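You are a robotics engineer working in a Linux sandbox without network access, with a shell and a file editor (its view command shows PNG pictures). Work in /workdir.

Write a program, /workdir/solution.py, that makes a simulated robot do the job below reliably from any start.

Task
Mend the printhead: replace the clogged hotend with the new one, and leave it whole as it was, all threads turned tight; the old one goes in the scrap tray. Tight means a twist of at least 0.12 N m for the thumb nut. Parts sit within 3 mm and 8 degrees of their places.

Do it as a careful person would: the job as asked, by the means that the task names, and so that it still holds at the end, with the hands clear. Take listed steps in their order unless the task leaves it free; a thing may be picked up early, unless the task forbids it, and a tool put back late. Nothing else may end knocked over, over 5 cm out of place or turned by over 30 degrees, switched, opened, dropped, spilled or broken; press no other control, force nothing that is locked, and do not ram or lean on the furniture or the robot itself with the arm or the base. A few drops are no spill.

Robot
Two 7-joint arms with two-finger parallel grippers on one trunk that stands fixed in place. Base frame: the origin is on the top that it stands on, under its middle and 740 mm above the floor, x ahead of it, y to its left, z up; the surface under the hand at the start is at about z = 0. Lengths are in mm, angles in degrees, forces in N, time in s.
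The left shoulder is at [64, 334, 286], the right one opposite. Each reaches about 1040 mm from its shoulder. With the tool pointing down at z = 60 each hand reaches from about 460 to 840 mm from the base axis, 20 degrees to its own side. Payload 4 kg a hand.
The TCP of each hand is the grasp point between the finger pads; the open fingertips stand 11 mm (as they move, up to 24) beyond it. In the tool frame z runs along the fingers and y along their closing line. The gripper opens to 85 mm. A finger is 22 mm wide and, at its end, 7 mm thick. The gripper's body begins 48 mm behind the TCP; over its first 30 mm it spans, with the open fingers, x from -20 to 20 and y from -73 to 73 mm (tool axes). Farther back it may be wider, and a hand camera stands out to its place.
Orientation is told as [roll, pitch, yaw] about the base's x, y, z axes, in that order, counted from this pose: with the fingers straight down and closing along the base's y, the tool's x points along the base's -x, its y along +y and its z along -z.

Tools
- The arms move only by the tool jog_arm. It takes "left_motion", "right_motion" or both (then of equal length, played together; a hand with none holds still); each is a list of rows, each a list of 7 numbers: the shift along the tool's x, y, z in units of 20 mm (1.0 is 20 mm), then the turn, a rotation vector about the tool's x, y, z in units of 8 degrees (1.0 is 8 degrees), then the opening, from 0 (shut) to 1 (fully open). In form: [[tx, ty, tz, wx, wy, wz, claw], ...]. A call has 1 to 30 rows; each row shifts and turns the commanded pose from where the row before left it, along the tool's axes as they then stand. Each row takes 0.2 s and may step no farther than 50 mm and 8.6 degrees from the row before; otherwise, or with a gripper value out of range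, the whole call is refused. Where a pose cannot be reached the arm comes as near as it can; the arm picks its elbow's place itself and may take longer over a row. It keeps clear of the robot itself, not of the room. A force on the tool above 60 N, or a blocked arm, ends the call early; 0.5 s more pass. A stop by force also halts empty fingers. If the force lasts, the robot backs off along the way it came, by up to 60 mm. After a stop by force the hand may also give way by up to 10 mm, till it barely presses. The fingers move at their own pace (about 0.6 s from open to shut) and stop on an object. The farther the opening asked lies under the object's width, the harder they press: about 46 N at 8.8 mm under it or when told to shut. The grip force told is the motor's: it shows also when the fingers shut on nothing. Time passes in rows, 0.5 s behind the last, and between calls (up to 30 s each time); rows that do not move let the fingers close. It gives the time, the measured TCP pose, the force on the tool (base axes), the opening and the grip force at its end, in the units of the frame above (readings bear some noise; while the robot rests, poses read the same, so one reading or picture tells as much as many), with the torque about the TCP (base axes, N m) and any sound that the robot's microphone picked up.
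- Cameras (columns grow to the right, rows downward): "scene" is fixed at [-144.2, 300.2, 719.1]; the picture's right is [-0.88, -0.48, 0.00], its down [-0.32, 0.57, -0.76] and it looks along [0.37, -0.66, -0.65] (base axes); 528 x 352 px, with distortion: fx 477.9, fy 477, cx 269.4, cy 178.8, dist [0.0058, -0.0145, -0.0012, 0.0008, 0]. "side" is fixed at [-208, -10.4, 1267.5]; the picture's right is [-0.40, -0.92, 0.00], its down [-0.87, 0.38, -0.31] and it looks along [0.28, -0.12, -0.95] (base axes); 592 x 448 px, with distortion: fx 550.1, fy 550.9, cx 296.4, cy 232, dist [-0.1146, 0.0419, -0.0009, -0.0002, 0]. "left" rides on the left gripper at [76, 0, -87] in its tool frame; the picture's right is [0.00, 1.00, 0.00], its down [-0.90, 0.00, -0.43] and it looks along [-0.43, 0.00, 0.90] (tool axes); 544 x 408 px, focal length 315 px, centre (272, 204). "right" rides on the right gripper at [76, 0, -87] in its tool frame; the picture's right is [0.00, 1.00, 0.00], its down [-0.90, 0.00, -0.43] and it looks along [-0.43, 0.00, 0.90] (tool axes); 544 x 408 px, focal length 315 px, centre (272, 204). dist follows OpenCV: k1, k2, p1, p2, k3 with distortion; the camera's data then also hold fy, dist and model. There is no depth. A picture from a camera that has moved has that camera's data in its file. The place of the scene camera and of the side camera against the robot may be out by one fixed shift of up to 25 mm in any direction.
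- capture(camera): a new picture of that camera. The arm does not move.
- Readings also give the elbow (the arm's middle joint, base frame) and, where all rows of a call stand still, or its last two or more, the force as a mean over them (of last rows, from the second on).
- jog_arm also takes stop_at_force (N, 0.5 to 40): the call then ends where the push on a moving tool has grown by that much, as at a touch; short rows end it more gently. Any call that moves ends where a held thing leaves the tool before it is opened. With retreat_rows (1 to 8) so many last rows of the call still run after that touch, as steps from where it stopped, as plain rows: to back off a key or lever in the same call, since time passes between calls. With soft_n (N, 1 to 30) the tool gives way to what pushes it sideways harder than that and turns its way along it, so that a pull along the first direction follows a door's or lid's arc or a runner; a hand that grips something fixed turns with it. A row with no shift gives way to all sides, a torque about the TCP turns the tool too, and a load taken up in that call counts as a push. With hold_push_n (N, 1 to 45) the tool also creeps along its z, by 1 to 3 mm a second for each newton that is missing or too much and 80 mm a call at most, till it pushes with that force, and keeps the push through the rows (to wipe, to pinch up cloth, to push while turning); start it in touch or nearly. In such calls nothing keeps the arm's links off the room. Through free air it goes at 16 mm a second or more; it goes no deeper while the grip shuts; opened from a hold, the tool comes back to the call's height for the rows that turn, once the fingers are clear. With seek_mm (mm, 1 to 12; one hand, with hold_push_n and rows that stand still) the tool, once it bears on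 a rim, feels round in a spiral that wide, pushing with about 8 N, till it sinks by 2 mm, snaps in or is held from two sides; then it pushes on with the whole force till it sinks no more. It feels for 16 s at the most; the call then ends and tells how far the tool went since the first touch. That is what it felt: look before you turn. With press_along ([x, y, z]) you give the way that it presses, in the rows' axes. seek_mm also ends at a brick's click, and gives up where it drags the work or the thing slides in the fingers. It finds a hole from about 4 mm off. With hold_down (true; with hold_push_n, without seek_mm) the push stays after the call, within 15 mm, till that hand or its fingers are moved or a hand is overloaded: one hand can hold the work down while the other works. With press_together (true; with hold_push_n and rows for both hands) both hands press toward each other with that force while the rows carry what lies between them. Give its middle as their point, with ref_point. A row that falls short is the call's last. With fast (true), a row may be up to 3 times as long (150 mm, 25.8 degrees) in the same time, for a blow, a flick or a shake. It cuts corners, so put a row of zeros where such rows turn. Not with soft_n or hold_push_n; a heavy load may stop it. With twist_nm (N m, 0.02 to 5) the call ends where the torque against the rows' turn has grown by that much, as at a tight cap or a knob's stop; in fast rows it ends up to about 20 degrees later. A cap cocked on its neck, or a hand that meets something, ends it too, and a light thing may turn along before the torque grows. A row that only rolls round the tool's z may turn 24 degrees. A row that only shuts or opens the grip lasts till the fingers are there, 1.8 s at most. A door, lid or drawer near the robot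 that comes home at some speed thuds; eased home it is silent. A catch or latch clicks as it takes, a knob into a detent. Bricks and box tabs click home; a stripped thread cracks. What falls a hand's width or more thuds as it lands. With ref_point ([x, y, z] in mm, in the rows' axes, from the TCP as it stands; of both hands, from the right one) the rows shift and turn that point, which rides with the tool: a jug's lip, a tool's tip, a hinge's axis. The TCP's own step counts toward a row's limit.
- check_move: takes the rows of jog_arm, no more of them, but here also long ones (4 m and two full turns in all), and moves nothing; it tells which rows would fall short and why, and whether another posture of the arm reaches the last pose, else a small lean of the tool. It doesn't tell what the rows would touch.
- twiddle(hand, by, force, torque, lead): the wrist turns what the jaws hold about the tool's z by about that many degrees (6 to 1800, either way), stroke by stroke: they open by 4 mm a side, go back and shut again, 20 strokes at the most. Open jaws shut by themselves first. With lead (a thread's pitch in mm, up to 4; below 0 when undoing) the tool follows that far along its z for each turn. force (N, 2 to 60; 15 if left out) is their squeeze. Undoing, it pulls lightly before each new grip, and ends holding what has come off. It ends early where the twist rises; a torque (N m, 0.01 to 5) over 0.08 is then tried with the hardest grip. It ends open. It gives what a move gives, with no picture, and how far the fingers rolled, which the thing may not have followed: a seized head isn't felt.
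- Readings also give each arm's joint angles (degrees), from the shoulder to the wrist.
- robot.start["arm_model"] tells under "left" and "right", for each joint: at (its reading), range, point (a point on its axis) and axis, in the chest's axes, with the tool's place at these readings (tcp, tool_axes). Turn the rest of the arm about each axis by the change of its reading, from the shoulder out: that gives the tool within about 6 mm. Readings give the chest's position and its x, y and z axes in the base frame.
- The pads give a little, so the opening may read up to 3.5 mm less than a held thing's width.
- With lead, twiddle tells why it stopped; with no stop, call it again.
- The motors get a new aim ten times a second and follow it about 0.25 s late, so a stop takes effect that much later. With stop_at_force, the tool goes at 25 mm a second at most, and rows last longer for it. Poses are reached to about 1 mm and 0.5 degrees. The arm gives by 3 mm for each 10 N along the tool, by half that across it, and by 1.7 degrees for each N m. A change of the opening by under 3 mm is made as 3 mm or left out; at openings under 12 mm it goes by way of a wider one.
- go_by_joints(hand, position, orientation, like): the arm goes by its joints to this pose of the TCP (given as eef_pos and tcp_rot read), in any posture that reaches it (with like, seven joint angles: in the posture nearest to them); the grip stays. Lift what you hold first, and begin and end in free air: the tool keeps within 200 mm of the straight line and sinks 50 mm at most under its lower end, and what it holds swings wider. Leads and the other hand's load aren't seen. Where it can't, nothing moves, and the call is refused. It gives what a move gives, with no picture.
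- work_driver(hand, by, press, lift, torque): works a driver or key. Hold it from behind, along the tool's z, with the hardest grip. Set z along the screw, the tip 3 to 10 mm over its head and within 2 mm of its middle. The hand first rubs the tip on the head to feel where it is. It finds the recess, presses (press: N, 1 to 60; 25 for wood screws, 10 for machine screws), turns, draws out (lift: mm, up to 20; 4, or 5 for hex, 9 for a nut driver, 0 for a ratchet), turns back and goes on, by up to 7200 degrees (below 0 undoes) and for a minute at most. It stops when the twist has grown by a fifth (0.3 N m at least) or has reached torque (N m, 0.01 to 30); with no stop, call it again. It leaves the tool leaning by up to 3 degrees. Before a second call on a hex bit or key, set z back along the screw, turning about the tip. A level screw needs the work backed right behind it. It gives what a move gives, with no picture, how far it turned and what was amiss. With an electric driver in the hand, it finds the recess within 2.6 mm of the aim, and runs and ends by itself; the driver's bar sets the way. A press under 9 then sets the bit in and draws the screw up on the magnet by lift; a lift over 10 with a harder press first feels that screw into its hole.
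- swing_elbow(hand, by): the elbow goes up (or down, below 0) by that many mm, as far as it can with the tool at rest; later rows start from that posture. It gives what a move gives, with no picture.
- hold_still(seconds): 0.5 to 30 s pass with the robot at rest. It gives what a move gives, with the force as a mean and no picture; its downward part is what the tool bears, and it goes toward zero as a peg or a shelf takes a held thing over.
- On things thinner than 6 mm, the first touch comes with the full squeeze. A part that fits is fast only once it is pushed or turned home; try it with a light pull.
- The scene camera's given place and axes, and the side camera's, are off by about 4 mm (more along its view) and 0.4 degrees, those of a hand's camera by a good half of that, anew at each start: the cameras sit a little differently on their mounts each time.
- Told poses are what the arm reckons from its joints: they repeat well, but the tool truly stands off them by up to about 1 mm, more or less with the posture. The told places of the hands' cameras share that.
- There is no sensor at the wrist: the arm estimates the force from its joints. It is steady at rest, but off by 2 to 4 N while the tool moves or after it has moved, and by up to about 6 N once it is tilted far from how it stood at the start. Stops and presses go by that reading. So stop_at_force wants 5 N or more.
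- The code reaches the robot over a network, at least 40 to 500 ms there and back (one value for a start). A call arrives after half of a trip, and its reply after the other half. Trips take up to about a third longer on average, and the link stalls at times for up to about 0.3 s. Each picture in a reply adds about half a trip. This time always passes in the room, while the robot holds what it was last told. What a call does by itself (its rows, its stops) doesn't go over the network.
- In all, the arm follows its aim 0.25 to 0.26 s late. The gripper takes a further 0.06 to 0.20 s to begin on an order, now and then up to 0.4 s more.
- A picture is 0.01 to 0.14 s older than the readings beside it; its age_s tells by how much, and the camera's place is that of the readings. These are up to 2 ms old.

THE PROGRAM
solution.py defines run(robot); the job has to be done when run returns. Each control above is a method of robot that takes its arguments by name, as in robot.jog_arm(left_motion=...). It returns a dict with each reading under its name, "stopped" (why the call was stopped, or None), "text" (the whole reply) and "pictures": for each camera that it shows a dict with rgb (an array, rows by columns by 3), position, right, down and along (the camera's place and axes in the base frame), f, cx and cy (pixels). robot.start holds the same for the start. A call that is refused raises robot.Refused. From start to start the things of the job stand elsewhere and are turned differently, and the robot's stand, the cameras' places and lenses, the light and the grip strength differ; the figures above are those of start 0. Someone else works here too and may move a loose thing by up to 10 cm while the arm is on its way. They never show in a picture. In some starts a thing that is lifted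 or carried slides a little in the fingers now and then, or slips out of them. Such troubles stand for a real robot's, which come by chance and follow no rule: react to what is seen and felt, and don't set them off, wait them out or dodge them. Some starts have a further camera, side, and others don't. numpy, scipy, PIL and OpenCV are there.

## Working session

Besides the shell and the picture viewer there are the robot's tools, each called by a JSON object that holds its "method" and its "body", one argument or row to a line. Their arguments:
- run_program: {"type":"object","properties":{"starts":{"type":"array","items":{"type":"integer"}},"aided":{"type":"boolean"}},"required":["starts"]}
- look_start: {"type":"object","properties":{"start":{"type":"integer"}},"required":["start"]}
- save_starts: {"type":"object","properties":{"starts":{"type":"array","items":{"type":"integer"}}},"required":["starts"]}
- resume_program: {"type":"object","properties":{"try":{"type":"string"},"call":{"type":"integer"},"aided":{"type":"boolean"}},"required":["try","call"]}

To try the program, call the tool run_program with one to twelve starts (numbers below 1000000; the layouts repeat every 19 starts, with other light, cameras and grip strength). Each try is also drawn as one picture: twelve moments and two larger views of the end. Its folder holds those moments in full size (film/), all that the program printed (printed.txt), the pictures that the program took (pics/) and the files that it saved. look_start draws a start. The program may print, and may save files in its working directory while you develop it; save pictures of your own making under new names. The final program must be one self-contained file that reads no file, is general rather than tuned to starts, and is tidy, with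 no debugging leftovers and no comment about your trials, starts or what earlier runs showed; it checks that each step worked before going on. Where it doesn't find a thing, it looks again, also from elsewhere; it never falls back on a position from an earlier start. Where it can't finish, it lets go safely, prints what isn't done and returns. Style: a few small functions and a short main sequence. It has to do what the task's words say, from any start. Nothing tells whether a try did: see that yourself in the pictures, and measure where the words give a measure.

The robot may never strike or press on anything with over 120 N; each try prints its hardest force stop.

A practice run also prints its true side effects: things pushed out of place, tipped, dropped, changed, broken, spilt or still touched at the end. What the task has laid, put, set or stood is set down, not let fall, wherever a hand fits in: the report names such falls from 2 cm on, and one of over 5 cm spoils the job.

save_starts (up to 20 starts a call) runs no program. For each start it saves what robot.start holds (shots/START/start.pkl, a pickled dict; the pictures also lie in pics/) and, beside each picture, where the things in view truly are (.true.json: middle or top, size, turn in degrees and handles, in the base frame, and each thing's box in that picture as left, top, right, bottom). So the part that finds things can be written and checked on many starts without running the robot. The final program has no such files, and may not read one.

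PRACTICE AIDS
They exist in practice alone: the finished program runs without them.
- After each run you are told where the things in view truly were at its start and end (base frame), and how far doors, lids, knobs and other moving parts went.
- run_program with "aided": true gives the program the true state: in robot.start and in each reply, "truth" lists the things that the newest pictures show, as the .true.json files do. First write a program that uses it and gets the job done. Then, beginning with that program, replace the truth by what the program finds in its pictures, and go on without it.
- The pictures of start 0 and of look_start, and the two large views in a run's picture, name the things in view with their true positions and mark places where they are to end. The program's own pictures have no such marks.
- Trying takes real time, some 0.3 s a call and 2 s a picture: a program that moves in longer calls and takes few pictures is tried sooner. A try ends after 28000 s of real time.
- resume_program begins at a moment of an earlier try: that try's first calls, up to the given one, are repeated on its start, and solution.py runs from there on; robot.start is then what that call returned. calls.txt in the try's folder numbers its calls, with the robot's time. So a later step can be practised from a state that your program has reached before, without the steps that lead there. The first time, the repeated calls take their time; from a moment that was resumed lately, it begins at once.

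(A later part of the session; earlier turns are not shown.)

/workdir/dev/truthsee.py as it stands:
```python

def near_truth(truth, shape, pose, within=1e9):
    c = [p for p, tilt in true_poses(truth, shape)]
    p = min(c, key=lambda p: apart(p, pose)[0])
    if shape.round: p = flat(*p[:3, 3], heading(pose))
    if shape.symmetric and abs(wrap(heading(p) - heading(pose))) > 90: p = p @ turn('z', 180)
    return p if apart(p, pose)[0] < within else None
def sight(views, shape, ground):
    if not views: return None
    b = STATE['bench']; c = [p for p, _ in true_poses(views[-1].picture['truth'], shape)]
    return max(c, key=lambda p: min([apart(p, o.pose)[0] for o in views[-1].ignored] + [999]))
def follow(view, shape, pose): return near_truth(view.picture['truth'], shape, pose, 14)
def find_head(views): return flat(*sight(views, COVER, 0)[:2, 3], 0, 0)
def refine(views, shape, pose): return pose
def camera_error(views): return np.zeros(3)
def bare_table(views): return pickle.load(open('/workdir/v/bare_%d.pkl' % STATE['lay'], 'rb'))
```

```bash
cd /workdir && cat src/e_job.py
```

```text
# ---------------------------------------------------------------- the work

RIGHT_FOLDED = shift(-77, -650.5, 266.6) @ turn("xyz", (-1.9, 3.4, 9.9)) @ turn("y", 180)
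RIGHT_FOLDED_JOINTS = (0, -25, 90, 110, 30, 70, -90)   # leaning back, out of the left arm's way
RIGHT_REST_JOINTS = (-90, 0, 0, 110, 0, 70, 0)
LEANS = (0, 8, -8, 15, -15, 22, -22, 30, -30, 38, -38)
SLANTED = shift(-5, 0, -1) @ grasp(NUT, 0, 25)   # the fingertips' corners reach down beside the nut
TIPPED = grasp(NUT, 0, -55)
ROLLING_ROOM = 50   # the opening round a nut that may have rolled


class Bench:
    """Knows where the things are and handles them, with one arm at a time; the left one where it can."""

    def __init__(self, robot):
        self.left = Arm(robot, "left", hub=(190, -80), rest=(250, 230, 390, 0),
                        lookouts=((240, -130, 330, 0), (120, -130, 330, 0), (310, 100, 330, 0)))
        self.right = Arm(robot, "right", hub=(225, -490), rest=(60, -580, 330, -90),
                         lookouts=((285, -420, 350, -20), (60, -580, 330, -90)))
        self.arm = self.right
        self.nuts = [Part(f"{side} thumb nut", NUT, shift(0, y, NUT_SEAT))
                     for side, y in (("left", STUD_Y), ("right", -STUD_Y))]
        self.cover = Part("fan cover", COVER, flat(0, 0, COVER_SEAT, 90))
        self.clamp = Part("hotend clamp", CLAMP, flat(0, 0, CLAMP_SEAT, 90))
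        self.old = Part("clogged hotend", OLD_HOTEND, shift(z=HOTEND_SEAT))
        self.new = Part("new hotend", NEW_HOTEND, shift(z=HOTEND_SEAT))
        self.tray = Part("scrap tray", TRAY)
        self.parts = [*self.nuts, self.cover, self.clamp, self.old, self.new, self.tray]
        self.head = self.bare = self.leaflet = None
        self.held = self.hold = None    # the part in the fingers, and the tool's pose in its frame

    def use(self, arm):
        if arm is not self.arm:
            self.arm.approach(self.arm.rest, FULL_OPEN)
            if arm is self.left:
                self.right.by_joints(RIGHT_FOLDED, RIGHT_FOLDED_JOINTS)
            else:
                self.right.by_joints(self.right.rest, RIGHT_REST_JOINTS)
            self.arm = arm

    # ---- finding things

    def survey(self, arm):
        self.use(arm)
        views = []
        for pose in arm.lookouts:
            arm.approach(pose, FULL_OPEN)
            views.append(arm.look())
        arm.camera_error = camera_error(views)
        return [View(view.picture, view.gap, arm.camera_error) for view in views]

    def take_stock(self):
        """Lifts the hands clear of the leaflet, looks the table over and measures where the printhead is."""
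        for arm in (self.left, self.right):
            arm.move(above(arm.aim, 320))
        for _ in range(2):
            views = self.survey(self.right) + self.survey(self.left)
            self.head = find_head(views)
            if self.head is not None:
                break
        else:
            raise Stuck("the printhead is not to be seen")
        self.bare = bare_table(views)
        self.leaflet = self.left.leaflet = self.right.leaflet = Leaflet(self.bare)
        close = [self.look_at(self.head @ shift(z=NUT_SEAT), yaw) for yaw in (0, -90)]
        self.head = refine(close, COVER, self.head @ self.cover.seat) @ inv(self.cover.seat)
        for part in (*self.nuts, self.cover, self.clamp, self.old):
            part.pose = self.head @ part.seat
        for part in (self.tray, self.new):
            if not self.spot(part, views, self.ground(part)):
                self.search(part)

    def look_at(self, pose, yaw=0, height=90):
        """A picture of a place from near by, the camera as close to the given side as is comfortable."""
        tools = [flat(*pose[:2, 3], max(TRAVEL_Z, pose[2, 3] + height), yaw + more) @ shift(x, y) @ DOWN
                 for more in range(0, 360, 30) for x in (10, 50, 90, 150) for y in (0, 40, -40)]
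        extra = [abs(wrap(heading(tool) - yaw)) / 10 + apart(tool, pose)[0] / 10 for tool in tools]
        cost = self.strain(self.arm, np.array(tools), 60) + extra
        for index in np.argsort(cost)[:12]:
            if np.isfinite(cost[index]) and self.arm.route(tools[index], 60):
                self.arm.approach(tools[index], 60)
                return self.arm.look()
        raise Mishap("no place from which to look")

    def others(self, *parts):
        return [other for other in self.parts if other.pose is not None and other not in (*parts, self.held)]

    def ground(self, part):
        """The height at which the part would rest on each cell of the table; nan where it cannot lie."""
        height = np.where(distance_from(self.bare) < part.shape.size[1] / 2 + 30, 0, np.nan)
        below = [solid(self.head, *box) for box in HEAD_BOXES]
        below += [part_solid(other, TRAY_FLOOR if other is self.tray else None) for other in self.others(part)]
        for obstacle in below:
            frame, half, _ = obstacle
            top = half[2] - frame[2, 3]
            height = np.where(distance_to(obstacle, TABLE + (0, 0, top)) < 1, np.fmax(height, top), height)
        behind_robot = (TABLE[..., 0] < MAST[0] - 25) | (norm(TABLE[..., :2] - MAST, axis=-1) < 95)
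        return np.where(behind_robot, np.nan, height)

    def look_alikes(self, part):
        """What could be taken for the part: things of its colour, the extruder and, for its fins, the fan's grille."""
        alike = [other for other in self.others(part) if other.shape.faces[0].colour == part.shape.faces[0].colour]
        return alike + [Part("extruder", EXTRUDER, pose=self.head @ self.old.seat)] + [self.cover] * (part is self.old)

    def spot(self, part, views, ground):
        """Takes the part's pose from the pictures; tells its mean likeness in them, 0 if they do not show it."""
        views = [View(view.picture, view.gap, view.error, self.look_alikes(part)) for view in views]
        pose = sight(views, part.shape, ground)
        if pose is None:
            return 0.0
        if part.shape.symmetric:
            likely = pose if part.pose is None else part.pose
        else:   # a hotend fits its pocket one way round only
            likely = self.head @ part.seat if apart(pose, self.head @ part.seat)[0] < 6 else pose
        part.pose = pose @ turn("z", 180 * (apart(pose, likely)[1] > 90))
        return np.mean([max(0.01, likeness(view, part.shape, pose)) for view in views])

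    def close_views(self, part):
        """Two pictures of where the part is thought to be, by either arm."""
        for arm in (self.arm, self.left if self.arm is self.right else self.right):
            with suppress(Mishap):
                self.use(arm)
                return [self.look_at(shift(*part.pose[:2, 3]), yaw, height=190) for yaw in (0, -90)]
        return []

    def search(self, part):
        """Looks for a part from near by: where it was, then wherever the lookouts show something like it."""
        views, ground, found = [], self.ground(part), [(0.0, part.pose)]
        for arm in (None, self.left, None, None, self.right, None, None):
            views += self.survey(arm) if arm else []
            if self.spot(part, views, ground) or (not views and part.pose is not None):
                place, close = part.pose[:2, 3], self.close_views(part)
                found.append((self.spot(part, close, ground), part.pose))
                if found[-1][0] > SURE:
                    return
                views += close
                ground[norm(TABLE[..., :2] - place, axis=-1) < 30] = np.nan
        best, part.pose = max(found, key=lambda entry: entry[0])
        if not best:
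            raise Stuck(f"the {part.name} is not to be seen")

    def confirm(self, part, view):
        """Measures anew the pose of a part that should not have moved."""
        seen = follow(view, part.shape, part.pose)
        if seen is None or apart(seen, part.pose)[0] > 7:
            raise Mishap(f"the {part.name} is not where it should be")
        part.pose = seen

    # ---- choosing grasps and places

    def strain(self, arm, tools, opening, touching=()):
        """How awkward each tool pose is: near an obstacle, at the end of the reach or of the last joint's range."""
        balls = hand_balls(opening)
        centres = apply(tools, balls[:, :3])
        posts = [solid(shift(*a.base), (0, 0), (0, 0), (0, SHOULDER_Z), 66) for a in (self.left, self.right)]
        posts.append(solid(shift(*MAST), (0, 0), (0, 0), (0, 200), 50))
        things = [solid(self.head, *box) for box in HEAD_BOXES]
        for part in self.others(*touching):
            things += walls(part) if part is self.tray else [part_solid(part)]
        cost = self.leaflet.rise(tools, opening, margin=10) / 2
        for obstacles, wanted, least in ((posts, 3, -12), (things, 3, -5)):
            room = np.min([distance_to(obstacle, centres) - balls[:, 3] for obstacle in obstacles], axis=(0, 2))
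            cost = cost + np.where(room < least, np.inf, 2 * np.maximum(0, wanted - room))
        reach = norm(centres[:, -1] - [*arm.base, SHOULDER_Z], axis=1)
        spare = np.minimum(reach - WRIST_RANGE[0], WRIST_RANGE[1] - reach)
        spin = np.abs([arm.polar(tool)[5] for tool in tools])
        return cost + np.where(spare < 0, np.inf, 2 * np.maximum(0, 25 - spare)) + np.maximum(0, spin - 135) / 2

    def free_places(self, part, spots=6):
        """Poses on bare table near the printhead, in reach of the left arm; for a hotend, of both arms."""
        spread = np.hypot(*part.shape.size[:2]) / 2
        limits = [distance_from(~self.bare) - max(32, spread + 6), self.leaflet.distance - spread - 30,
                  TABLE[..., 0] - 25, norm(TABLE[..., :2] - MAST, axis=-1) - 150]
        for obstacle in [solid(self.head, *HEAD_BOXES[0])] + [part_solid(other) for other in self.others(part)]:
            limits.append(distance_to(obstacle, TABLE) - spread - 14)
        for arm in (self.left, self.right):
            radius = norm(TABLE[..., :2] - arm.base, axis=-1)
            limits += [radius - 232, 680 - radius] if arm is self.left or not part.shape.symmetric else [radius - 185]
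        room = np.min(limits, axis=0)
        merit = np.where(room < 0, -np.inf, 10 * np.minimum(room, 18) - norm(TABLE - self.head[:3, 3], axis=-1))
        places = []
        for rank in range(spots):
            if np.isinf(merit.max()):
                break
            spot = TABLE[np.unravel_index(merit.argmax(), merit.shape)]
            places += [(8 * rank + abs(more) / 30, flat(*spot, heading(part.pose) + more))
                       for more in range(-180, 180, 30 if part.shape.round else 90)]
            merit[norm(TABLE - spot, axis=-1) < 50] = -np.inf
        return places

    def tray_places(self, part):
        return [(abs(x) / 4, self.tray.pose @ flat(x, 0, TRAY_FLOOR, yaw) @ shift(12))
                for x in (0, 18, -18) for yaw in range(0, 360, 45)]

    def seat_places(self, part):
        if part.shape.round:
            return [(0, self.head @ part.seat @ flat(0, 0, NUT_TRAVEL, yaw)) for yaw in range(0, 360, 20)]
        return [(0, self.head @ part.seat)]

    def ranked_places(self, arm, part, hold, places):
        """(cost, place) for the places that suit this hold, the best first."""
        if not places:
            return []
        tools = np.array([place @ hold for _, place in places])
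        costs = self.strain(arm, tools, part.shape.opening, (part,)) + [cost for cost, _ in places]
        return [(costs[i], places[i][1]) for i in np.argsort(costs) if np.isfinite(costs[i])]

    def ranked_grasps(self, arm, part, places, rough):
        """(cost, grasp, hold, place), the best first. A rough grasp comes askew and shifts the part into the hold."""
        shape, options = part.shape, []
        askew = [(0, 0)]
        if rough:
            askew = list(itertools.product((0,) if shape.round else (0, 20, -20, 35, -35), (0, 10, -10, 18, -18)))
        for yaw, pitch in itertools.product(range(0, 360, 30 if shape.round else 180), LEANS if rough else LEANS[:7]):
            hold = grasp(shape, yaw, pitch)
            for end_cost, place in self.ranked_places(arm, part, hold, places)[:1]:
                grasps = np.array([grasp(shape, yaw + skew, pitch, roll) for skew, roll in askew])
                costs = self.strain(arm, part.pose @ grasps, shape.opening, (part,)) + end_cost + abs(pitch)
                for cost, one, (skew, roll) in zip(costs, grasps, askew):
                    failures = sum(np.allclose(one, failed) for failed in part.tried)
                    options.append((cost + abs(skew) + 3 * abs(roll) + 12 * failures, one, hold, place))
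        return sorted((option for option in options if np.isfinite(option[0])), key=lambda option: option[0])

    def choose_grasp(self, part, places, arms, rough=False):
        """A grasp that serves both the part's pose and one of the places, or None. Changes arms where that helps."""
        ranked = [(arm, self.ranked_grasps(arm, part, places(part), rough)) for arm in arms]
        ranked = [(options[0][0] + 30 * (arm is self.right), arm, options) for arm, options in ranked if options]
        for _, arm, options in sorted(ranked, key=lambda entry: entry[0]):
            self.use(arm)
            for _, one, hold, place in options[:30 if rough else 8]:
                if all(arm.route(tool, part.shape.opening + 4) for tool in (part.pose @ one, place @ hold)):
                    return one, hold
        return None

    # ---- picking and placing

    def has(self, part):
        return abs(self.arm.gap - part.shape.size[1]) < 3

    def check_grip(self, part):
        if not self.has(part):
            raise Mishap(f"the {part.name} is not in the fingers")

    def close_on(self, part, tool):
        if not self.arm.come_down(tool):
            raise Mishap(f"the fingers met something beside the {part.name}")
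        self.arm.set_fingers(0)

    def pick(self, part, one, hold):
        arm = self.arm
        arm.approach(part.pose @ one, part.shape.opening)
        view = arm.look()
        self.confirm(part, view)
        part.tried.append(one)
        goal = part.pose @ one
        arm.move(above(goal))
        self.close_on(part, goal)
        if part.shape is NUT and arm.gap > 8 and not (self.has(part) and shows_hole(view, part.pose)):
            self.lay_flat(part)
            raise Mishap(f"the {part.name} lay on its side")
        self.check_grip(part)
        across, _, along = (inv(goal) @ arm.tcp)[:3, 3]
        self.lift(part, hold @ shift(across, 0, along))
        part.tried.clear()

    def lift(self, part, hold):
        self.held, self.hold = part, hold
        start = self.arm.aim
        for force in (8, 14):
            left = self.arm.feel_to(above(start), force)
            self.check_grip(part)
            if left < 4 or self.arm.tcp[2, 3] > start[2, 3] + 35:
                return self.arm.get_clear()
        self.arm.feel_to(start)
        self.held = None
        raise Mishap(f"the {part.name} does not come free")

    def put(self, places, fitted=False):
        """Sets the held part down at the best of the places; a fitted one is felt onto its studs or into its pocket."""
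        arm, part = self.arm, self.held
        options = self.ranked_places(arm, part, self.hold, places(part))[:16]
        place = next((place for _, place in options if arm.route(place @ self.hold, part.shape.opening)), None)
        if place is None:
            raise Mishap(f"no place suits this hold on the {part.name}")
        under = [self.tray] if places == self.tray_places else []
        self.set_down(place, fitted, under)
        view = arm.look()
        for thing in [part] + under:
            self.confirm(thing, view)
        if fitted and not self.is_seated(part):
            raise Mishap(f"the {part.name} did not stay in its seat")

    def set_down(self, place, fitted=False, under=()):
        arm, part, goal = self.arm, self.held, place @ self.hold
        arm.approach(goal)
        arm.trim()
        for thing in under:
            self.confirm(thing, arm.look())
        for _ in range(3):
            self.check_grip(part)
            arm.feel_to(shift(z=-4) @ goal)
            if fitted and self.has(part) and arm.tcp[2, 3] > goal[2, 3] + 1.5:
                arm.play([arm.aim] * 3, hold_push_n=8, seek_mm=3)
            if self.has(part) and arm.tcp[2, 3] < goal[2, 3] + (part.shape.slack if fitted else 9):
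                arm.set_fingers(part.shape.opening)
                self.held, part.pose = None, place
                return arm.get_clear()
        self.bare &= norm(TABLE[..., :2] - goal[:2, 3], axis=-1) > 20
        raise Mishap(f"the {part.name} does not go down into its place")

    def is_seated(self, part):
        """Whether the part was last seen in its pocket or on its studs."""
        off = inv(self.head @ part.seat) @ part.pose
        return norm(off[:2, 3]) < 6 if part.shape.round else norm(off[:2, 3]) < 3 and abs(heading(off)) < 5

    def lies_in_tray(self, part):
        corners = apply(inv(self.tray.pose) @ part.pose, np.vstack([face.rim() for face in part.shape.faces]))
        return np.all(2 * abs(corners[:, :2]) < TRAY.size[:2])

    def back_off(self):
        """Rises from the work and lays down what is held: on the table, or else where it came from."""
        arm, part = self.arm, self.held
        if part is not None and not self.has(part):
            self.held, part.pose = None, arm.tcp @ inv(self.hold)
        if self.held is None and not arm.opening:
            arm.set_fingers(min(FULL_OPEN, max(arm.gap + 12, NUT.opening)))
        arm.get_clear()
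        if self.held is not None:
            with suppress(Mishap):
                self.put(self.free_places)
        if self.held is not None:
            self.put(lambda held: [(0, held.pose)], fitted=self.is_seated(part))

    def recover(self, part):
        self.back_off()
        self.search(part)
        if part is self.old:
            self.search(self.tray)

    def bring(self, part, places, fitted=False):
        """Takes the part to one of the places, by way of the table where no single grasp serves both ends."""
        troubled = False
        for attempt in range(10):
            try:
                if troubled:
                    self.recover(part)
                    troubled = False
                    if places == self.free_places and part.pose[2, 3] < 1:
                        return
                    if places == self.tray_places and attempt > 2 and self.lies_in_tray(part):
                        return
                if self.held is None and part.shape is NUT and self.is_seated(part):
                    self.unscrew(part)
                elif self.held is None:
                    both = (self.left, self.right)
                    direct = self.choose_grasp(part, places, both[:1] if fitted else both)
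                    choice = direct or self.choose_grasp(part, self.free_places, both, rough=not self.is_seated(part))
                    if choice is None:
                        raise Mishap(f"the {part.name} is out of reach")
                    self.pick(part, *choice)
                    if not direct and places != self.free_places:
                        self.put(self.free_places)
                        continue
                return self.put(places, fitted)
            except Mishap as why:
                print(f"trying again: {why}")
                troubled = True
        raise Stuck(f"the {part.name} could not be brought to its place")

    # ---- the thumb nuts

    def reach_for(self, nut):
        """Opens the fingers round the nut. Gives the tool's poses over the longest comfortable stroke, anticlockwise."""
        self.use(self.left)
        arm, stud, options = self.arm, self.head @ nut.seat, []
        for pitch in LEANS[:7]:
            step = 7.5 if pitch else 22.5
            tools = np.array([stud @ grasp(NUT, yaw, pitch) for yaw in np.arange(0, 720, step)])
            costs = self.strain(arm, tools, NUT.opening, self.parts)
            for stroke, first in itertools.product((270, 180, 135, 90, 67.5, 45), range(len(tools) // 2)):
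                span = slice(first, first + round(stroke / step) + 1)
                effort = (5 + 0.4 * stroke / step) * 360 / stroke
                options.append((effort + abs(pitch) / 2 + costs[span].max(), list(tools[span])))
        reachable = {}
        for cost, sweep in sorted(options, key=lambda option: option[0])[:150]:
            middle = sweep[len(sweep) // 2]
            for pose in (middle, sweep[0], sweep[-1]):
                key = pose.round(2).tobytes()
                if key not in reachable:
                    reachable[key] = np.isfinite(cost) and arm.route(pose, NUT.opening) is not None
                if not reachable[key]:
                    break
            else:
                arm.approach(middle, NUT.opening)
                self.confirm(nut, arm.look())
                if not arm.come_down(middle):
                    raise Mishap(f"the fingers met something beside the {nut.name}")
                return sweep
        raise Stuck(f"no room to turn the {nut.name}")

    def grip_anew(self, nut, sweep):
        """Goes back to the sweep's beginning with open fingers and grips the nut there."""
        arm = self.arm
        arm.set_fingers(NUT.opening)
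        here = nearest(sweep, arm.aim)
        if not arm.play([sweep[here]] + sweep[here::-1] + sweep[:1]):
            raise Mishap(f"the hand met something beside the {nut.name}")
        arm.trim()
        arm.set_fingers(0)
        self.check_grip(nut)

    def stroke(self, nut, sweep, limit):
        """Turns the gripped nut along the sweep; tells how far."""
        self.arm.play(sweep, twist_nm=limit)
        self.check_grip(nut)
        return max(15.0, nearest(sweep, self.arm.aim) * apart(*sweep[:2])[1])

    def comes_up(self, by):
        """Pulls lightly on the gripped nut."""
        start = self.arm.tcp[2, 3]
        self.arm.feel_to(shift(z=by) @ self.arm.aim, force=6)
        return self.arm.tcp[2, 3] > start + 3.5

    def unscrew(self, nut):
        """Turns the nut off its thread and lifts it from the stud."""
        sweep, turned = self.reach_for(nut), 0.0
        while turned < 12 * 360:
            risen = [shift(z=min(NUT_TRAVEL, PITCH * turned / 360)) @ pose for pose in sweep]
            self.grip_anew(nut, risen)
            if self.comes_up(by=12):
                nut.pose = self.head @ nut.seat @ shift(z=NUT_TRAVEL)
                return self.lift(nut, inv(nut.pose) @ risen[0])
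            turned += self.stroke(nut, risen, limit=0.8)
        raise Stuck(f"the {nut.name} does not come off")

    def start_thread(self, nut, sweep):
        """Turns the nut until it no longer comes up. One that never catches lies upside down."""
        for _ in range(6):
            self.grip_anew(nut, sweep)
            nut.turned = self.stroke(nut, [shift(z=-1) @ pose for pose in sweep], limit=0.4)
            self.grip_anew(nut, sweep)
            if not self.comes_up(by=7):
                return
            nut.turned = 0.0
            self.arm.feel_to(sweep[0])
        self.back_off()
        self.turn_over(nut)
        raise Mishap(f"the {nut.name} did not catch its thread")

    def tipping_place(self, nut):
        """A free place where the left hand can lean far to the inner side, which keeps its elbow high."""
        places = []
        for cost, place in self.free_places(nut, spots=20):
            askew = abs(self.left.polar(place @ DOWN)[5] - 90)
            if askew < 50:
                slanted = self.strain(self.left, place @ SLANTED[None], ROLLING_ROOM, (nut,))[0]
                places.append((cost / 4 + 10 * slanted + askew / 2, place))
        for _, place in self.ranked_places(self.left, nut, TIPPED, places)[:16]:
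            if self.arm is self.right or self.left.route(place @ TIPPED, NUT.opening):
                return place
        raise Mishap(f"no room to turn the {nut.name} over")

    def tip(self, nut, place, hold):
        """Grips the nut, which may have rolled a little, and lets it go with the hand leaning far over."""
        self.use(self.left)
        self.left.approach(place @ hold, ROLLING_ROOM)
        self.close_on(nut, place @ hold)
        self.check_grip(nut)
        self.lift(nut, TIPPED)
        self.set_down(place)

    def lay_flat(self, nut):
        """Takes the gripped nut, which stands on its edge, to where there is room and tips it onto a face."""
        place = self.tipping_place(nut)
        part, yaw = (nut, 0) if self.has(nut) else (Part(nut.name, NUT_ON_EDGE, pose=nut.pose), 90)
        holds = [grasp(part.shape, yaw + more) for more in (0, 180)]
        self.lift(part, holds[nearest(place @ holds, self.arm.aim)])
        self.set_down(place)
        nut.pose = place
        self.tip(nut, place, grasp(NUT, 0))

    def turn_over(self, nut):
        """Tips a nut from its top onto its edge; laying it flat from there brings it upright."""
        place = self.tipping_place(nut)
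        self.bring(nut, lambda _: [(0, place @ turn("z", yaw)) for yaw in range(0, 360, 30)])
        self.tip(nut, place, SLANTED)

    def felt_twist(self, nut, sweep):
        """Creeps on until the twist rises. What the reading then drops by as the fingers open is what the nut bore."""
        arm, axis = self.arm, self.head @ nut.seat
        self.grip_anew(nut, sweep)
        slack = arm.twist
        for _ in range(11):
            arm.play([axis @ turn("z", -4) @ inv(axis) @ arm.aim])
            if arm.twist - slack > 1.5 * TIGHT:
                borne = arm.twist
                arm.set_fingers(NUT.opening)
                return borne - arm.twist
        return 0.0

    def run_down(self, nut, tighten):
        """Turns the nut to just short of its seat or, to tighten it, on until it bears the twist that is asked for."""
        sweep = self.reach_for(nut)[::-1]
        if not nut.turned:
            self.start_thread(nut, sweep)
        pressed = [shift(z=-0.5) @ pose for pose in sweep]
        goal = 360 * (NUT_TRAVEL / PITCH - (0 if tighten else 0.5))
        for _ in range(12):
            while nut.turned < goal:
                self.grip_anew(nut, sweep)
                nut.turned += self.stroke(nut, pressed, limit=0.4)
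            if not tighten or self.felt_twist(nut, sweep) >= TIGHT:
                self.arm.set_fingers(NUT.opening)
                self.arm.get_clear()
                nut.pose = self.head @ nut.seat
                return
            goal = nut.turned + 120
        raise Stuck(f"the {nut.name} does not get tight")

    def screw_down(self, nut, tighten):
        for attempt in range(8):
            try:
                if attempt:
                    self.recover(nut)
                if not self.is_seated(nut):
                    nut.turned = 0.0
                    self.bring(nut, self.seat_places, fitted=True)
                return self.run_down(nut, tighten)
            except Mishap as why:
                print(f"trying again: {why}")
        raise Stuck(f"the {nut.name} could not be screwed down")

    def stand_clear(self):
        self.use(self.left)
        self.left.approach(self.left.rest, FULL_OPEN)

    def let_go(self):
        """Leaves a job that cannot be finished, with nothing in the hand and nothing dropped."""
        with suppress(Mishap):
            self.back_off()
        if self.held is not None:
            self.arm.feel_to(shift(z=-self.arm.aim[2, 3]) @ self.arm.aim)
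            self.arm.set_fingers(self.held.shape.opening)
        with suppress(Mishap):
            self.stand_clear()


def steps(bench):
    first, second = bench.nuts
    yield "find the parts", bench.take_stock
    for part in (first, second, bench.cover, bench.clamp):
        yield f"take off the {part.name}", partial(bench.bring, part, bench.free_places)
    yield "put the clogged hotend in the scrap tray", partial(bench.bring, bench.old, bench.tray_places)
    for part in (bench.new, bench.clamp, bench.cover, first, second):
        yield f"put on the {part.name}", partial(bench.bring, part, bench.seat_places, fitted=True)
    yield f"run down the {first.name}", partial(bench.screw_down, first, tighten=False)
    for nut in (second, first, second):
        yield f"tighten the {nut.name}", partial(bench.screw_down, nut, tighten=True)
    yield "stand clear", bench.stand_clear


def run(robot):
    bench = Bench(robot)
    to_do = list(steps(bench))
    try:
        while to_do:
            to_do[0][1]()
            to_do.pop(0)
    except (Stuck, Mishap, robot.Refused) as why:
        print(f"Stopped: {why}. Not done: {'; '.join(name for name, _ in to_do)}.")
        with suppress(robot.Refused):
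            bench.let_go()
```

```bash
cd /workdir && cat dev/mk.sh dev/aid.py dev/droptest.py dev/fliptest.py dev/ed.py dev/lg.sh dev/mh.sh dev/f7.py; ls; ls -d */ runs/* 2>/dev/null | head -50
```

```text
cd /workdir; cat src/*.py > dev/sol.py
case $1 in truth) cat dev/sol.py dev/aid.py dev/truthsee.py;; spy) cat dev/sol.py dev/aid.py;; *) cat dev/sol.py;; esac > solution.py
python -m pyflakes solution.py 2>/dev/null | head; python -c "import solution" && rm -f log.txt


# ================= development wrapper =================
import pickle, functools, traceback
np.set_printoptions(precision=1, suppress=True, linewidth=200)
LOG = open('log.txt', 'w'); STATE = dict(n=0, t=0, truth=[])
def log(*a): print('%6.1f' % STATE['t'], *a, file=LOG, flush=True)
NAMES = {NUT: 'thumb nut', COVER: 'fan cover', CLAMP: 'hotend clamp', NEW_HOTEND: 'new hotend', OLD_HOTEND: 'clogged hotend', TRAY: 'scrap tray'}
def true_poses(truth, shape):
    out = []
    for t in truth:
        if t['name'] == NAMES[shape]:
            c = t['centre']; hot = 'hotend' in t['name'] and 'clamp' not in t['name']
            p = flat(c[0], c[1], t['foot_top_z'][0], t['yaw'] + 90 * hot) @ shift(12 * hot)
            out.append((p, t['tilt']))
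    return out
def P(p): return None if p is None else '(%.1f %.1f %.1f y%.1f t%.0f)' % (*p[:3, 3], heading(p), np.degrees(np.arccos(min(1, abs(p[2, 2])))))
def brief(truth): return ' '.join('%s%s/%d/%d' % (t['name'].split()[-1][:5] if 'hotend' not in t['name'] or 'clamp' in t['name'] else t['name'][:3], [int(v) for v in t['centre']], t['yaw'], t['tilt']) for t in truth if t['name'] in NAMES.values())
class Spy:
    def __init__(s, r): s.r = r; s.start = r.start; s.Refused = r.Refused
    def __getattr__(s, name):
        def call(**k):
            try: o = getattr(s.r, name)(**k)
            except s.r.Refused as e: log('  REFUSED', name, str(e)[:200]); raise
            STATE['t'] = o.get('time_s', STATE['t']); STATE['truth'] = o.get('truth') or STATE['truth']
            side = 'right' if 'right_motion' in k or 'right' in (k.get('hand'), k.get('camera')) else 'left'
            if name == 'check_move':
                if 'every row' not in o['text']: log('    chk', o['text'][o['text'].find('('):][:90])
            elif name != 'capture':
                opts = {a: b for a, b in k.items() if 'motion' not in a and a not in ('position', 'orientation', 'like')}
                log('    ', name[:3], side[0], len(k.get(side + '_motion', [])), opts or '', o[side + '_eef_pos'], o[side + '_tcp_rot'], 'g', o[side + '_finger_gap'], o[side + '_grip_force'], 'F', o[side + '_force'], 'T', o[side + '_ft_torque'][2], 'q', [int(v) for v in o[side + '_joint angles']], (o['stopped'] or '')[:110], {a: b for a, b in o.items() if 'sound' in a or 'hear' in a} or '')
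            else:
                STATE['n'] += 1; pic = o['pictures'][side]; pic['truth'] = o.get('truth', []); pic['n'] = STATE['n']
                log('   pic', STATE['n'], brief(pic['truth']))
            return o
        return call
_look = Arm.look
def look(self):
    v = _look(self); b = STATE['bench']
    pickle.dump(dict(picture=v.picture, tcp=self.tcp, gap=v.gap, error=v.error, side=self.side, held=b.held and b.held.name, hold=b.hold, head=b.head, poses={p.name: p.pose for p in b.parts}), open('v%03d.pkl' % v.picture['n'], 'wb'))
    return v
Arm.look = look
def traced(cls, name):
    f = getattr(cls, name)
    def g(self, *a, **k):
        log('>', name, *[getattr(x, 'name', getattr(x, '__name__', getattr(x, 'side', P(x) if isinstance(x, np.ndarray) else ''))) for x in a], k or '')
        try: r = f(self, *a, **k)
        except (Mishap, Stuck) as e: log('<', name, '!!', e, '|', brief(STATE['truth'])); raise
        if isinstance(r, (float, bool, np.floating, np.bool_)): log('<', name, r, '|', brief([t for t in STATE['truth'] if 'nut' in t['name']]) if name in ('felt_twist', 'stroke') else '')
        return r
    setattr(cls, name, g)
for _n in 'take_stock search pick put set_down recover back_off let_go bring reach_for unscrew felt_twist screw_down run_down start_thread stroke turn_over lay_flat tip'.split(): traced(Bench, _n)
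_confirm = Bench.confirm
def vs_truth(part, truth):
    c = [p for p, tilt in true_poses(truth, part.shape)]
    if not c or part.pose is None: return ''
    e = inv(min(c, key=lambda p: apart(p, part.pose)[0])) @ part.pose
    return 'err %s %.1f' % (e[:3, 3], 0 if part.shape.round else (heading(e) + 90) % 180 - 90)
def confirm(self, part, view):
    before = part.pose
    try: _confirm(self, part, view)
    except Mishap: log('  confirm FAILED', part.name, P(before), 'seen', P(follow(view, part.shape, before)), 'like %.2f' % likeness(view, part.shape, before)); raise
    log('  confirm', part.name, P(part.pose), 'moved %.1f' % apart(before, part.pose)[0], 'like %.2f' % likeness(view, part.shape, part.pose), vs_truth(part, view.picture['truth']))
Bench.confirm = confirm
_spot = Bench.spot
def spot(self, part, views, ground):
    r = _spot(self, part, views, ground)
    log('  spot', part.name, round(float(r), 2), P(part.pose), len(views), vs_truth(part, [t for v in views for t in v.picture['truth']]), 'head', P(self.head)); return r
Bench.spot = spot
_run = run
_init = Bench.__init__
def init(self, robot): _init(self, robot); STATE['bench'] = self
Bench.__init__ = init
def run(robot):
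    try: _run(Spy(robot))
    except Exception: log(traceback.format_exc()); print(traceback.format_exc()[-600:])
import random
_set_down = Bench.set_down
def set_down(self, place, fitted=False, under=()):
    rng = STATE.setdefault('rng', random.Random(int(1000 * self.head[0, 3]) + 7))
    arm, part = self.arm, self.held
    if STATE.get('calm', 0) <= 0 and rng.random() < (0.25 if part.shape is NUT else 0.55):
        STATE['calm'] = 2
        poses = arm.steps(arm.route(place @ self.hold, arm.opening), 10)
        arm.play(poses[:rng.randrange(len(poses)) + 1]); arm.play([arm.aim])
        arm.set_fingers(part.shape.opening); arm.set_fingers(0)
        log('DROP', part.name, P(arm.tcp)); print('DROP', part.name, arm.tcp[:3, 3].round())
        self.check_grip(part)
    STATE['calm'] = STATE.get('calm', 0) - 1
    return _set_down(self, place, fitted, under)
Bench.set_down = set_down
_steps = steps
def steps(bench):
    for name, do in _steps(bench):
        if name.startswith('run down'): return
        yield name, do
def flips(bench, nut):
    def show(k):
        t = [x for x in STATE['truth'] if x['name'] == 'thumb nut' and x['centre'][2] < 30]
        print("flip", k, [(x['centre'], x['tilt']) for x in t])
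    for k in range(2):
        try:
            bench.turn_over(nut)
        except Mishap as why:
            print("mishap", why)
        bench.recover(nut); show(k)
        bench.bring(nut, lambda part: bench.free_places(part)); show(k)
def steps(bench):
    nut = bench.nuts[1]
    yield "find", bench.take_stock
    yield "flip", partial(flips, bench, nut)
    yield "screw", partial(bench.screw_down, nut, tighten=True)
def sub(p,a,b):
    p='/workdir/'+p; s=open(p).read(); assert s.count(a)==1,(p,s.count(a),a); open(p,'w').write(s.replace(a,b))
def cut(p,a,b,new):
    p='/workdir/'+p; s=open(p).read(); i=s.index(a); j=s.index(b,i) if b else len(s); open(p,'w').write(s[:i]+new+s[j:])
# lg.sh RUN : condensed log
grep -v chk /workdir/runs/$1/log.txt | sed -E 's/(new|clamp|cover|clo|tray)\[[^ ]* [^ ]* [^ ]*//g; s/nut\[[0-9]+, -?[0-9]+, 72\][^ ]*//g; s/ +/ /g; s/\{.stop_at_force.: /{/; s/stopped in row ([0-9]+) \(left hand\)/STOP/' | cut -c1-170
# mh.sh RUN [before] [after]: log round the first mishap
grep -v chk /workdir/runs/$1/log.txt | sed -E 's/ +/ /g; s/\{.stop_at_force.: /{/; s/stopped in row ([0-9]+) \((left|right) hand\)/STOP/; s/: the force on the tool.*//; s/ T -?[0-9.]+ q.*\] / /' | grep -v "jog . 1 \[" | grep -m${4:-1} -B${2:-12} -A${3:-6} '!!' | sed -E "s/(${5:-tray})\[[^ ]* [^ ]* [^ ]*//g; s/ +/ /g" | cut -c1-150
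import sys,pickle,cv2,numpy as np
sys.path.insert(0,'/workdir/dev'); import sol as S
# usage: run:n:x,y,z:half ...
ims=[]
for a in sys.argv[1:]:
    run,n,p,h=a.split(':'); h=int(h)
    x=pickle.load(open(f'/workdir/runs/{run}/v{int(n):03d}.pkl','rb'))
    v=S.View(x['picture'],x['gap'],x['error']); c=v.pixels(np.array([eval(p)],float))[0]
    im=cv2.getRectSubPix(np.ascontiguousarray(x['picture']['rgb']),(2*h,2*h),tuple(map(float,c)))
    im=cv2.resize(im,(320,320),interpolation=cv2.INTER_CUBIC); cv2.putText(im,run[-2:]+'/'+n,(3,14),0,.5,(255,255,255),1); ims.append(im)
while len(ims)%4: ims.append(ims[0]*0)
cv2.imwrite('/workdir/v/a.png',np.vstack([np.hstack(ims[i:i+4]) for i in range(0,len(ims),4)])[...,::-1])
dev
pics
runs
shots
solution.py
src
start0
v
dev/
pics/
runs/
runs/002_start0
runs/003_start0
runs/004_start0
runs/005_start1
runs/005_start4
runs/006_start0
runs/007_start0
runs/008_start0
runs/009_start4
runs/010_start20
runs/010_start21
runs/010_start22
runs/010_start23
runs/010_start26
runs/010_start28
runs/010_start30
runs/010_start31
runs/010_start33
runs/010_start34
runs/010_start36
runs/010_start37
runs/011_start0
runs/012_start0
runs/012_start17
runs/012_start2
runs/012_start4
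runs/013_start0
runs/013_start17
runs/013_start2
runs/013_start4
runs/014_start39
runs/014_start41
runs/014_start42
runs/014_start43
runs/014_start44
runs/014_start45
runs/014_start46
runs/014_start47
runs/014_start50
runs/014_start51
runs/014_start53
runs/014_start55
runs/015_start57
runs/015_start61
runs/015_start72
runs/016_start58
runs/016_start59
```

```bash
cd /workdir && sh dev/mk.sh && cp -r src /tmp/src_base && wc -l solution.py && grep -c truth solution.py
```

```text
1205 solution.py
0
```

{"method": "run_program", "body": {
  "starts": [133,135,137,138,140,142]
}}

```text
start 133: the program ran to its end; ended at 1194 s after 673 calls; force stops 0; side effects: none; picture: runs/023_start133/film.png
truly, at the start (base frame, mm): new hotend middle [70.0, -163.0, 7.0], turned -57.0 degrees; hotend clamp middle [170.0, -100.0, 52.0], turned -90.0 degrees; fan cover middle [170.0, -100.0, 61.0], turned -90.0 degrees; thumb nut middle [170.0, -66.0, 72.0], turned -90.0 degrees; thumb nut middle [170.0, -134.0, 72.0], turned -90.0 degrees; clogged hotend middle [158.0, -100.0, 43.0], turned -90.0 degrees; scrap top [190.0, -301.0, 4.0], turned -68.0 degrees; leaflet middle [416.0, -192.0, 133.0], turned -98.0 degrees; tape measure middle [520.0, 200.0, 33.0], turned 82.0 degrees; scrap tray middle [190.0, -301.0, 11.0], turned -68.0 degrees
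truly, at the end (base frame, mm): new hotend middle [158.0, -99.0, 43.0], turned -90.0 degrees; hotend clamp middle [170.0, -100.0, 53.0], turned -90.0 degrees; fan cover middle [170.0, -100.0, 61.0], turned -90.0 degrees; thumb nut middle [170.0, -66.0, 73.0], turned 162.0 degrees; thumb nut middle [170.0, -134.0, 72.0], turned -24.0 degrees; clogged hotend middle [192.0, -303.0, 11.0], turned 159.0 degrees; scrap top [190.0, -301.0, 4.0], turned -68.0 degrees; parts rest middle [169.0, 47.0, 6.0], turned -108.0 degrees

start 135: the program ran to its end; ended at 1035 s after 670 calls; force stops 0; side effects: none; picture: runs/023_start135/film.png
truly, at the start (base frame, mm): new hotend middle [133.0, -262.0, 7.0], turned -17.0 degrees; hotend clamp middle [170.0, -100.0, 52.0], turned -90.0 degrees; fan cover middle [170.0, -100.0, 61.0], turned -90.0 degrees; thumb nut middle [170.0, -66.0, 72.0], turned -90.0 degrees; thumb nut middle [170.0, -134.0, 72.0], turned -90.0 degrees; clogged hotend middle [158.0, -100.0, 43.0], turned -90.0 degrees; scrap top [243.0, -329.0, 4.0], turned -98.0 degrees; leaflet middle [453.0, -106.0, 133.0], turned -98.0 degrees; tape measure middle [520.0, 200.0, 33.0], turned 82.0 degrees; scrap tray middle [243.0, -329.0, 11.0], turned -98.0 degrees
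truly, at the end (base frame, mm): new hotend middle [158.0, -100.0, 43.0], turned -90.0 degrees; hotend clamp middle [170.0, -100.0, 53.0], turned -90.0 degrees; fan cover middle [171.0, -101.0, 61.0], turned -90.0 degrees; thumb nut middle [170.0, -66.0, 73.0], turned 157.0 degrees; thumb nut middle [170.0, -134.0, 72.0], turned -17.0 degrees; clogged hotend middle [242.0, -330.0, 11.0], turned 127.0 degrees; scrap top [243.0, -329.0, 4.0], turned -98.0 degrees; parts rest middle [210.0, 115.0, 6.0], turned -125.0 degrees; black plug middle [170.0, 411.0, 6.0], turned -90.0 degrees

start 137: the program ran to its end; ended at 1740 s after 1075 calls; force stops 0; side effects: none; picture: runs/023_start137/film.png
truly, at the start (base frame, mm): new hotend middle [241.0, -589.0, 7.0], turned -69.0 degrees; fan cover middle [170.0, -300.0, 61.0], turned -90.0 degrees; thumb nut middle [170.0, -266.0, 72.0], turned -90.0 degrees; thumb nut middle [170.0, -334.0, 72.0], turned -90.0 degrees; clogged hotend middle [158.0, -300.0, 43.0], turned -90.0 degrees; scrap top [298.0, -430.0, 4.0], turned 4.0 degrees; leaflet middle [503.0, -329.0, 133.0], turned -89.0 degrees; tape measure middle [520.0, 0.0, 33.0], turned 82.0 degrees; scrap tray middle [298.0, -430.0, 11.0], turned 4.0 degrees
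truly, at the end (base frame, mm): new hotend middle [158.0, -299.0, 43.0], turned -90.0 degrees; hotend clamp middle [171.0, -301.0, 53.0], turned -90.0 degrees; fan cover middle [170.0, -301.0, 61.0], turned -91.0 degrees; thumb nut middle [170.0, -266.0, 73.0], turned 71.0 degrees; thumb nut middle [170.0, -334.0, 72.0], turned -128.0 degrees; clogged hotend middle [298.0, -430.0, 11.0], turned 49.0 degrees; scrap top [298.0, -430.0, 4.0], turned 4.0 degrees; black plug middle [170.0, 211.0, 6.0], turned -90.0 degrees; black plug middle [170.0, 259.0, 6.0], turned -90.0 degrees; black lead middle [49.0, 235.0, 3.0]

start 138: the program ran to its end; ended at 1112 s after 657 calls; force stops 0; side effects: none; picture: runs/023_start138/film.png
truly, at the start (base frame, mm): new hotend middle [56.0, -130.0, 7.0], turned -94.0 degrees; fan cover middle [170.0, -100.0, 61.0], turned -90.0 degrees; thumb nut middle [170.0, -66.0, 72.0], turned -90.0 degrees; thumb nut middle [170.0, -134.0, 72.0], turned -90.0 degrees; clogged hotend middle [158.0, -100.0, 43.0], turned -90.0 degrees; scrap top [195.0, -277.0, 4.0], turned -109.0 degrees; leaflet middle [446.0, -200.0, 133.0], turned -97.0 degrees; tape measure middle [520.0, 200.0, 33.0], turned 82.0 degrees; parts rest middle [249.0, 103.0, 6.0], turned -101.0 degrees
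truly, at the end (base frame, mm): new hotend middle [159.0, -100.0, 43.0], turned -90.0 degrees; fan cover middle [170.0, -101.0, 61.0], turned -90.0 degrees; thumb nut middle [170.0, -66.0, 73.0], turned 138.0 degrees; thumb nut middle [170.0, -134.0, 72.0], turned -13.0 degrees; clogged hotend middle [194.0, -279.0, 11.0], turned -19.0 degrees; scrap top [195.0, -277.0, 4.0], turned -109.0 degrees; parts rest middle [249.0, 103.0, 6.0], turned -101.0 degrees; black plug middle [170.0, 411.0, 6.0], turned -90.0 degrees

start 140: the program ran to its end; ended at 1342 s after 900 calls; force stops 0; side effects: none; picture: runs/023_start140/film.png
truly, at the start (base frame, mm): new hotend middle [66.0, -590.0, 7.0], turned 110.0 degrees; fan cover middle [170.0, -300.0, 61.0], turned -90.0 degrees; thumb nut middle [170.0, -266.0, 72.0], turned -90.0 degrees; thumb nut middle [170.0, -334.0, 72.0], turned -90.0 degrees; clogged hotend middle [158.0, -300.0, 43.0], turned -90.0 degrees; scrap top [220.0, -494.0, 4.0], turned 82.0 degrees; leaflet middle [465.0, -355.0, 133.0], turned -75.0 degrees; tape measure middle [520.0, 0.0, 33.0], turned 82.0 degrees; scrap tray middle [220.0, -494.0, 11.0], turned 82.0 degrees
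truly, at the end (base frame, mm): new hotend middle [158.0, -299.0, 43.0], turned -92.0 degrees; hotend clamp middle [181.0, -159.0, 7.0], turned -164.0 degrees; fan cover middle [308.0, -81.0, 6.0], turned -90.0 degrees; thumb nut middle [116.0, -114.0, 6.0], turned -5.0 degrees; thumb nut middle [172.0, -96.0, 6.0], turned -26.0 degrees; clogged hotend middle [223.0, -474.0, 11.0], turned -8.0 degrees; scrap top [220.0, -494.0, 4.0], turned 82.0 degrees; black plug middle [170.0, 211.0, 6.0], turned -90.0 degrees; black plug middle [170.0, 259.0, 6.0], turned -90.0 degrees; scrap tray middle [220.0, -494.0, 11.0], turned 82.0 degrees; black lead middle [49.0, 235.0, 3.0]
trying again: the left arm was stopped (stopped in row 7 (left hand): the held thing left the tool; the commanded pose is now the measured one)
trying again: the fingers met something beside the hotend clamp
trying again: the fingers met something beside the hotend clamp
trying again: the fingers met something beside the hotend clamp
trying again: the fingers met something beside the hotend clamp
trying again: the fingers met something beside the hotend clamp
trying again: the fingers met something beside the hotend clamp
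trying again: the fingers met something beside the hotend clamp
trying again: the fingers met something beside the hotend clamp
trying again: the fingers met something beside the hotend clamp
trying again: the fingers met something beside the hotend clamp
Stopped: the hotend clamp could not be brought to its place. Not done: put on the hotend clamp; put on the fan cover; put on the left thumb nut; put on the right thumb nut; run down the left thumb nut; tighten the right thumb nut; tighten the left thumb nut; tighten the right thumb nut; stand clear.

start 142: the program ran to its end; ended at 852 s after 593 calls; force stops 0; side effects: none; picture: runs/023_start142/film.png
truly, at the start (base frame, mm): new hotend middle [14.0, -178.0, 7.0], turned 10.0 degrees; fan cover middle [170.0, -50.0, 61.0], turned -90.0 degrees; thumb nut middle [170.0, -16.0, 72.0], turned -90.0 degrees; thumb nut middle [170.0, -84.0, 72.0], turned -90.0 degrees; clogged hotend middle [158.0, -50.0, 43.0], turned -90.0 degrees; scrap top [189.0, -259.0, 4.0], turned -63.0 degrees; leaflet middle [499.0, -33.0, 133.0], turned -96.0 degrees; scrap tray middle [189.0, -259.0, 11.0], turned -63.0 degrees
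truly, at the end (base frame, mm): new hotend middle [157.0, -50.0, 43.0], turned -90.0 degrees; fan cover middle [171.0, -51.0, 61.0], turned -90.0 degrees; thumb nut middle [170.0, -16.0, 72.0], turned 172.0 degrees; thumb nut middle [170.0, -84.0, 72.0], turned 82.0 degrees; clogged hotend middle [190.0, -259.0, 11.0], turned 72.0 degrees; scrap top [189.0, -259.0, 4.0], turned -63.0 degrees; parts rest middle [223.0, 56.0, 6.0], turned -91.0 degrees; tape measure middle [520.0, 250.0, 33.0], turned 82.0 degrees
```

View /workdir/runs/023_start140/film.png

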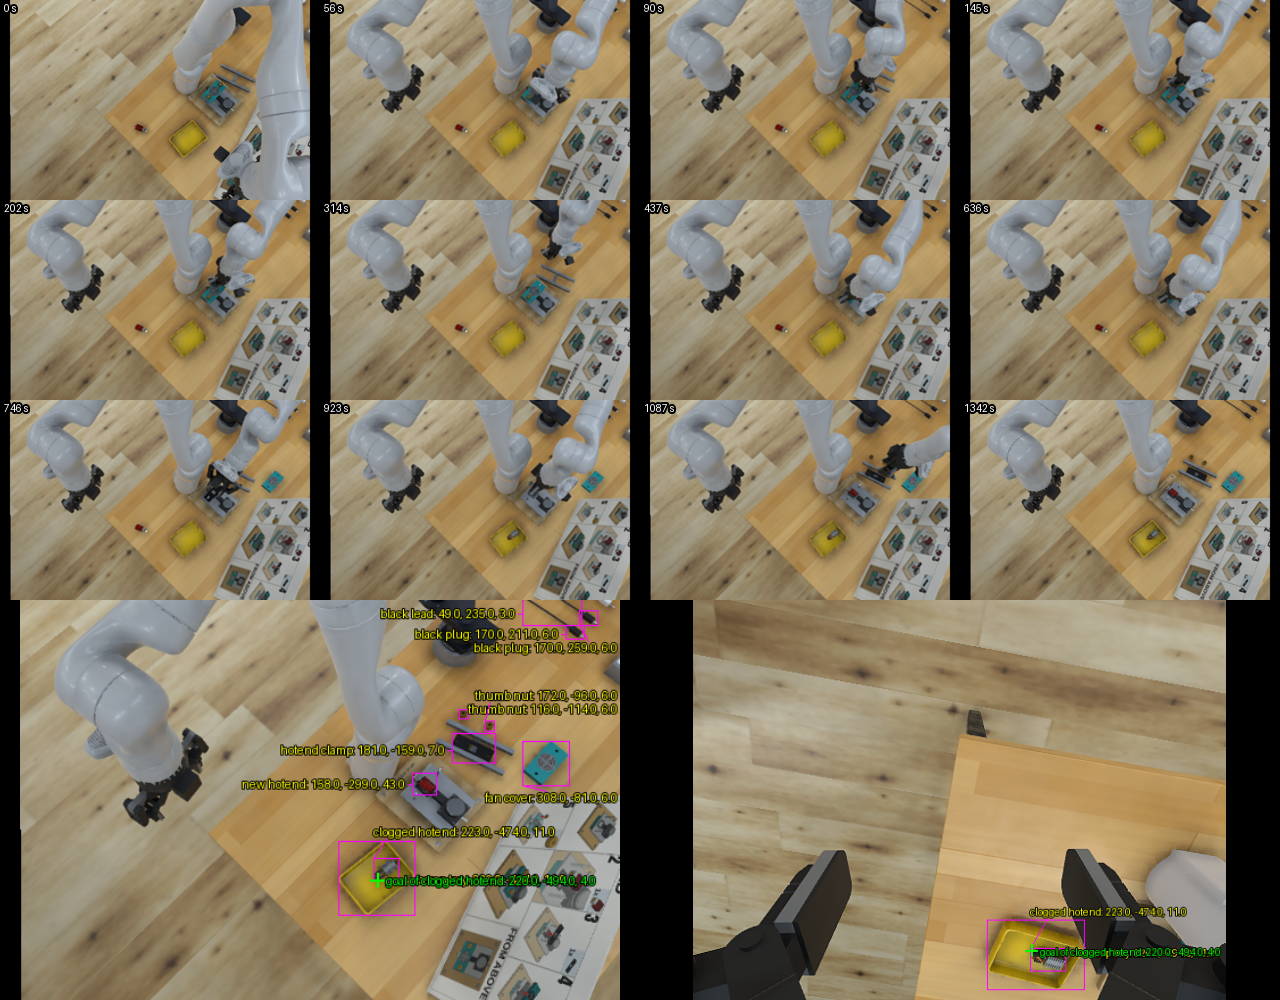

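```bash
cd /workdir && ls runs/023_start140 runs/023_start140/pics | head -120 | tr '\n' ' '; diff -r src /tmp/src_base && echo same
```

```text
runs/023_start140: calls.txt film film.png pics printed.txt solution.py  runs/023_start140/pics: 000_left.json 000_left.png 000_right.json 000_right.png 000_scene.json 000_scene.png 000_side.json 000_side.png 008_right.json 008_right.png 014_right.json 014_right.png 025_left.json 025_left.png 031_left.json 031_left.png 037_left.json 037_left.png 044_left.json 044_left.png 051_left.json 051_left.png 061_left.json 061_left.png 238_left.json 238_left.png 253_left.json 253_left.png 459_left.json 459_left.png 466_left.json 466_left.png 486_left.json 486_left.png 493_left.json 493_left.png 514_left.json 514_left.png 520_left.json 520_left.png 527_left.json 527_left.png 543_left.json 543_left.png 551_left.json 551_left.png 565_right.json 565_right.png 585_right.json 585_right.png 603_left.json 603_left.png 628_left.json 628_left.png 635_left.json 635_left.png 654_left.json 654_left.png 660_left.json 660_left.png 667_left.json 667_left.png 686_left.json 686_left.png 692_left.json 692_left.png 703_left.json 703_left.png 721_left.json 721_left.png 727_left.json 727_left.png 739_left.json 739_left.png 757_left.json 757_left.png 763_left.json 763_left.png 774_left.json 774_left.png 790_left.json 790_left.png 796_left.json 796_left.png 807_left.json 807_left.png 822_left.json 822_left.png 828_left.json 828_left.png 839_left.json 839_left.png 855_left.json 855_left.png 861_left.json 861_left.png 876_left.json 876_left.png 891_left.json 891_left.png 897_left.json 897_left.png 914_left.json 914_left.png 929_left.json 929_left.png 935_left.json 935_left.png 950_left.json 950_left.png same
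```

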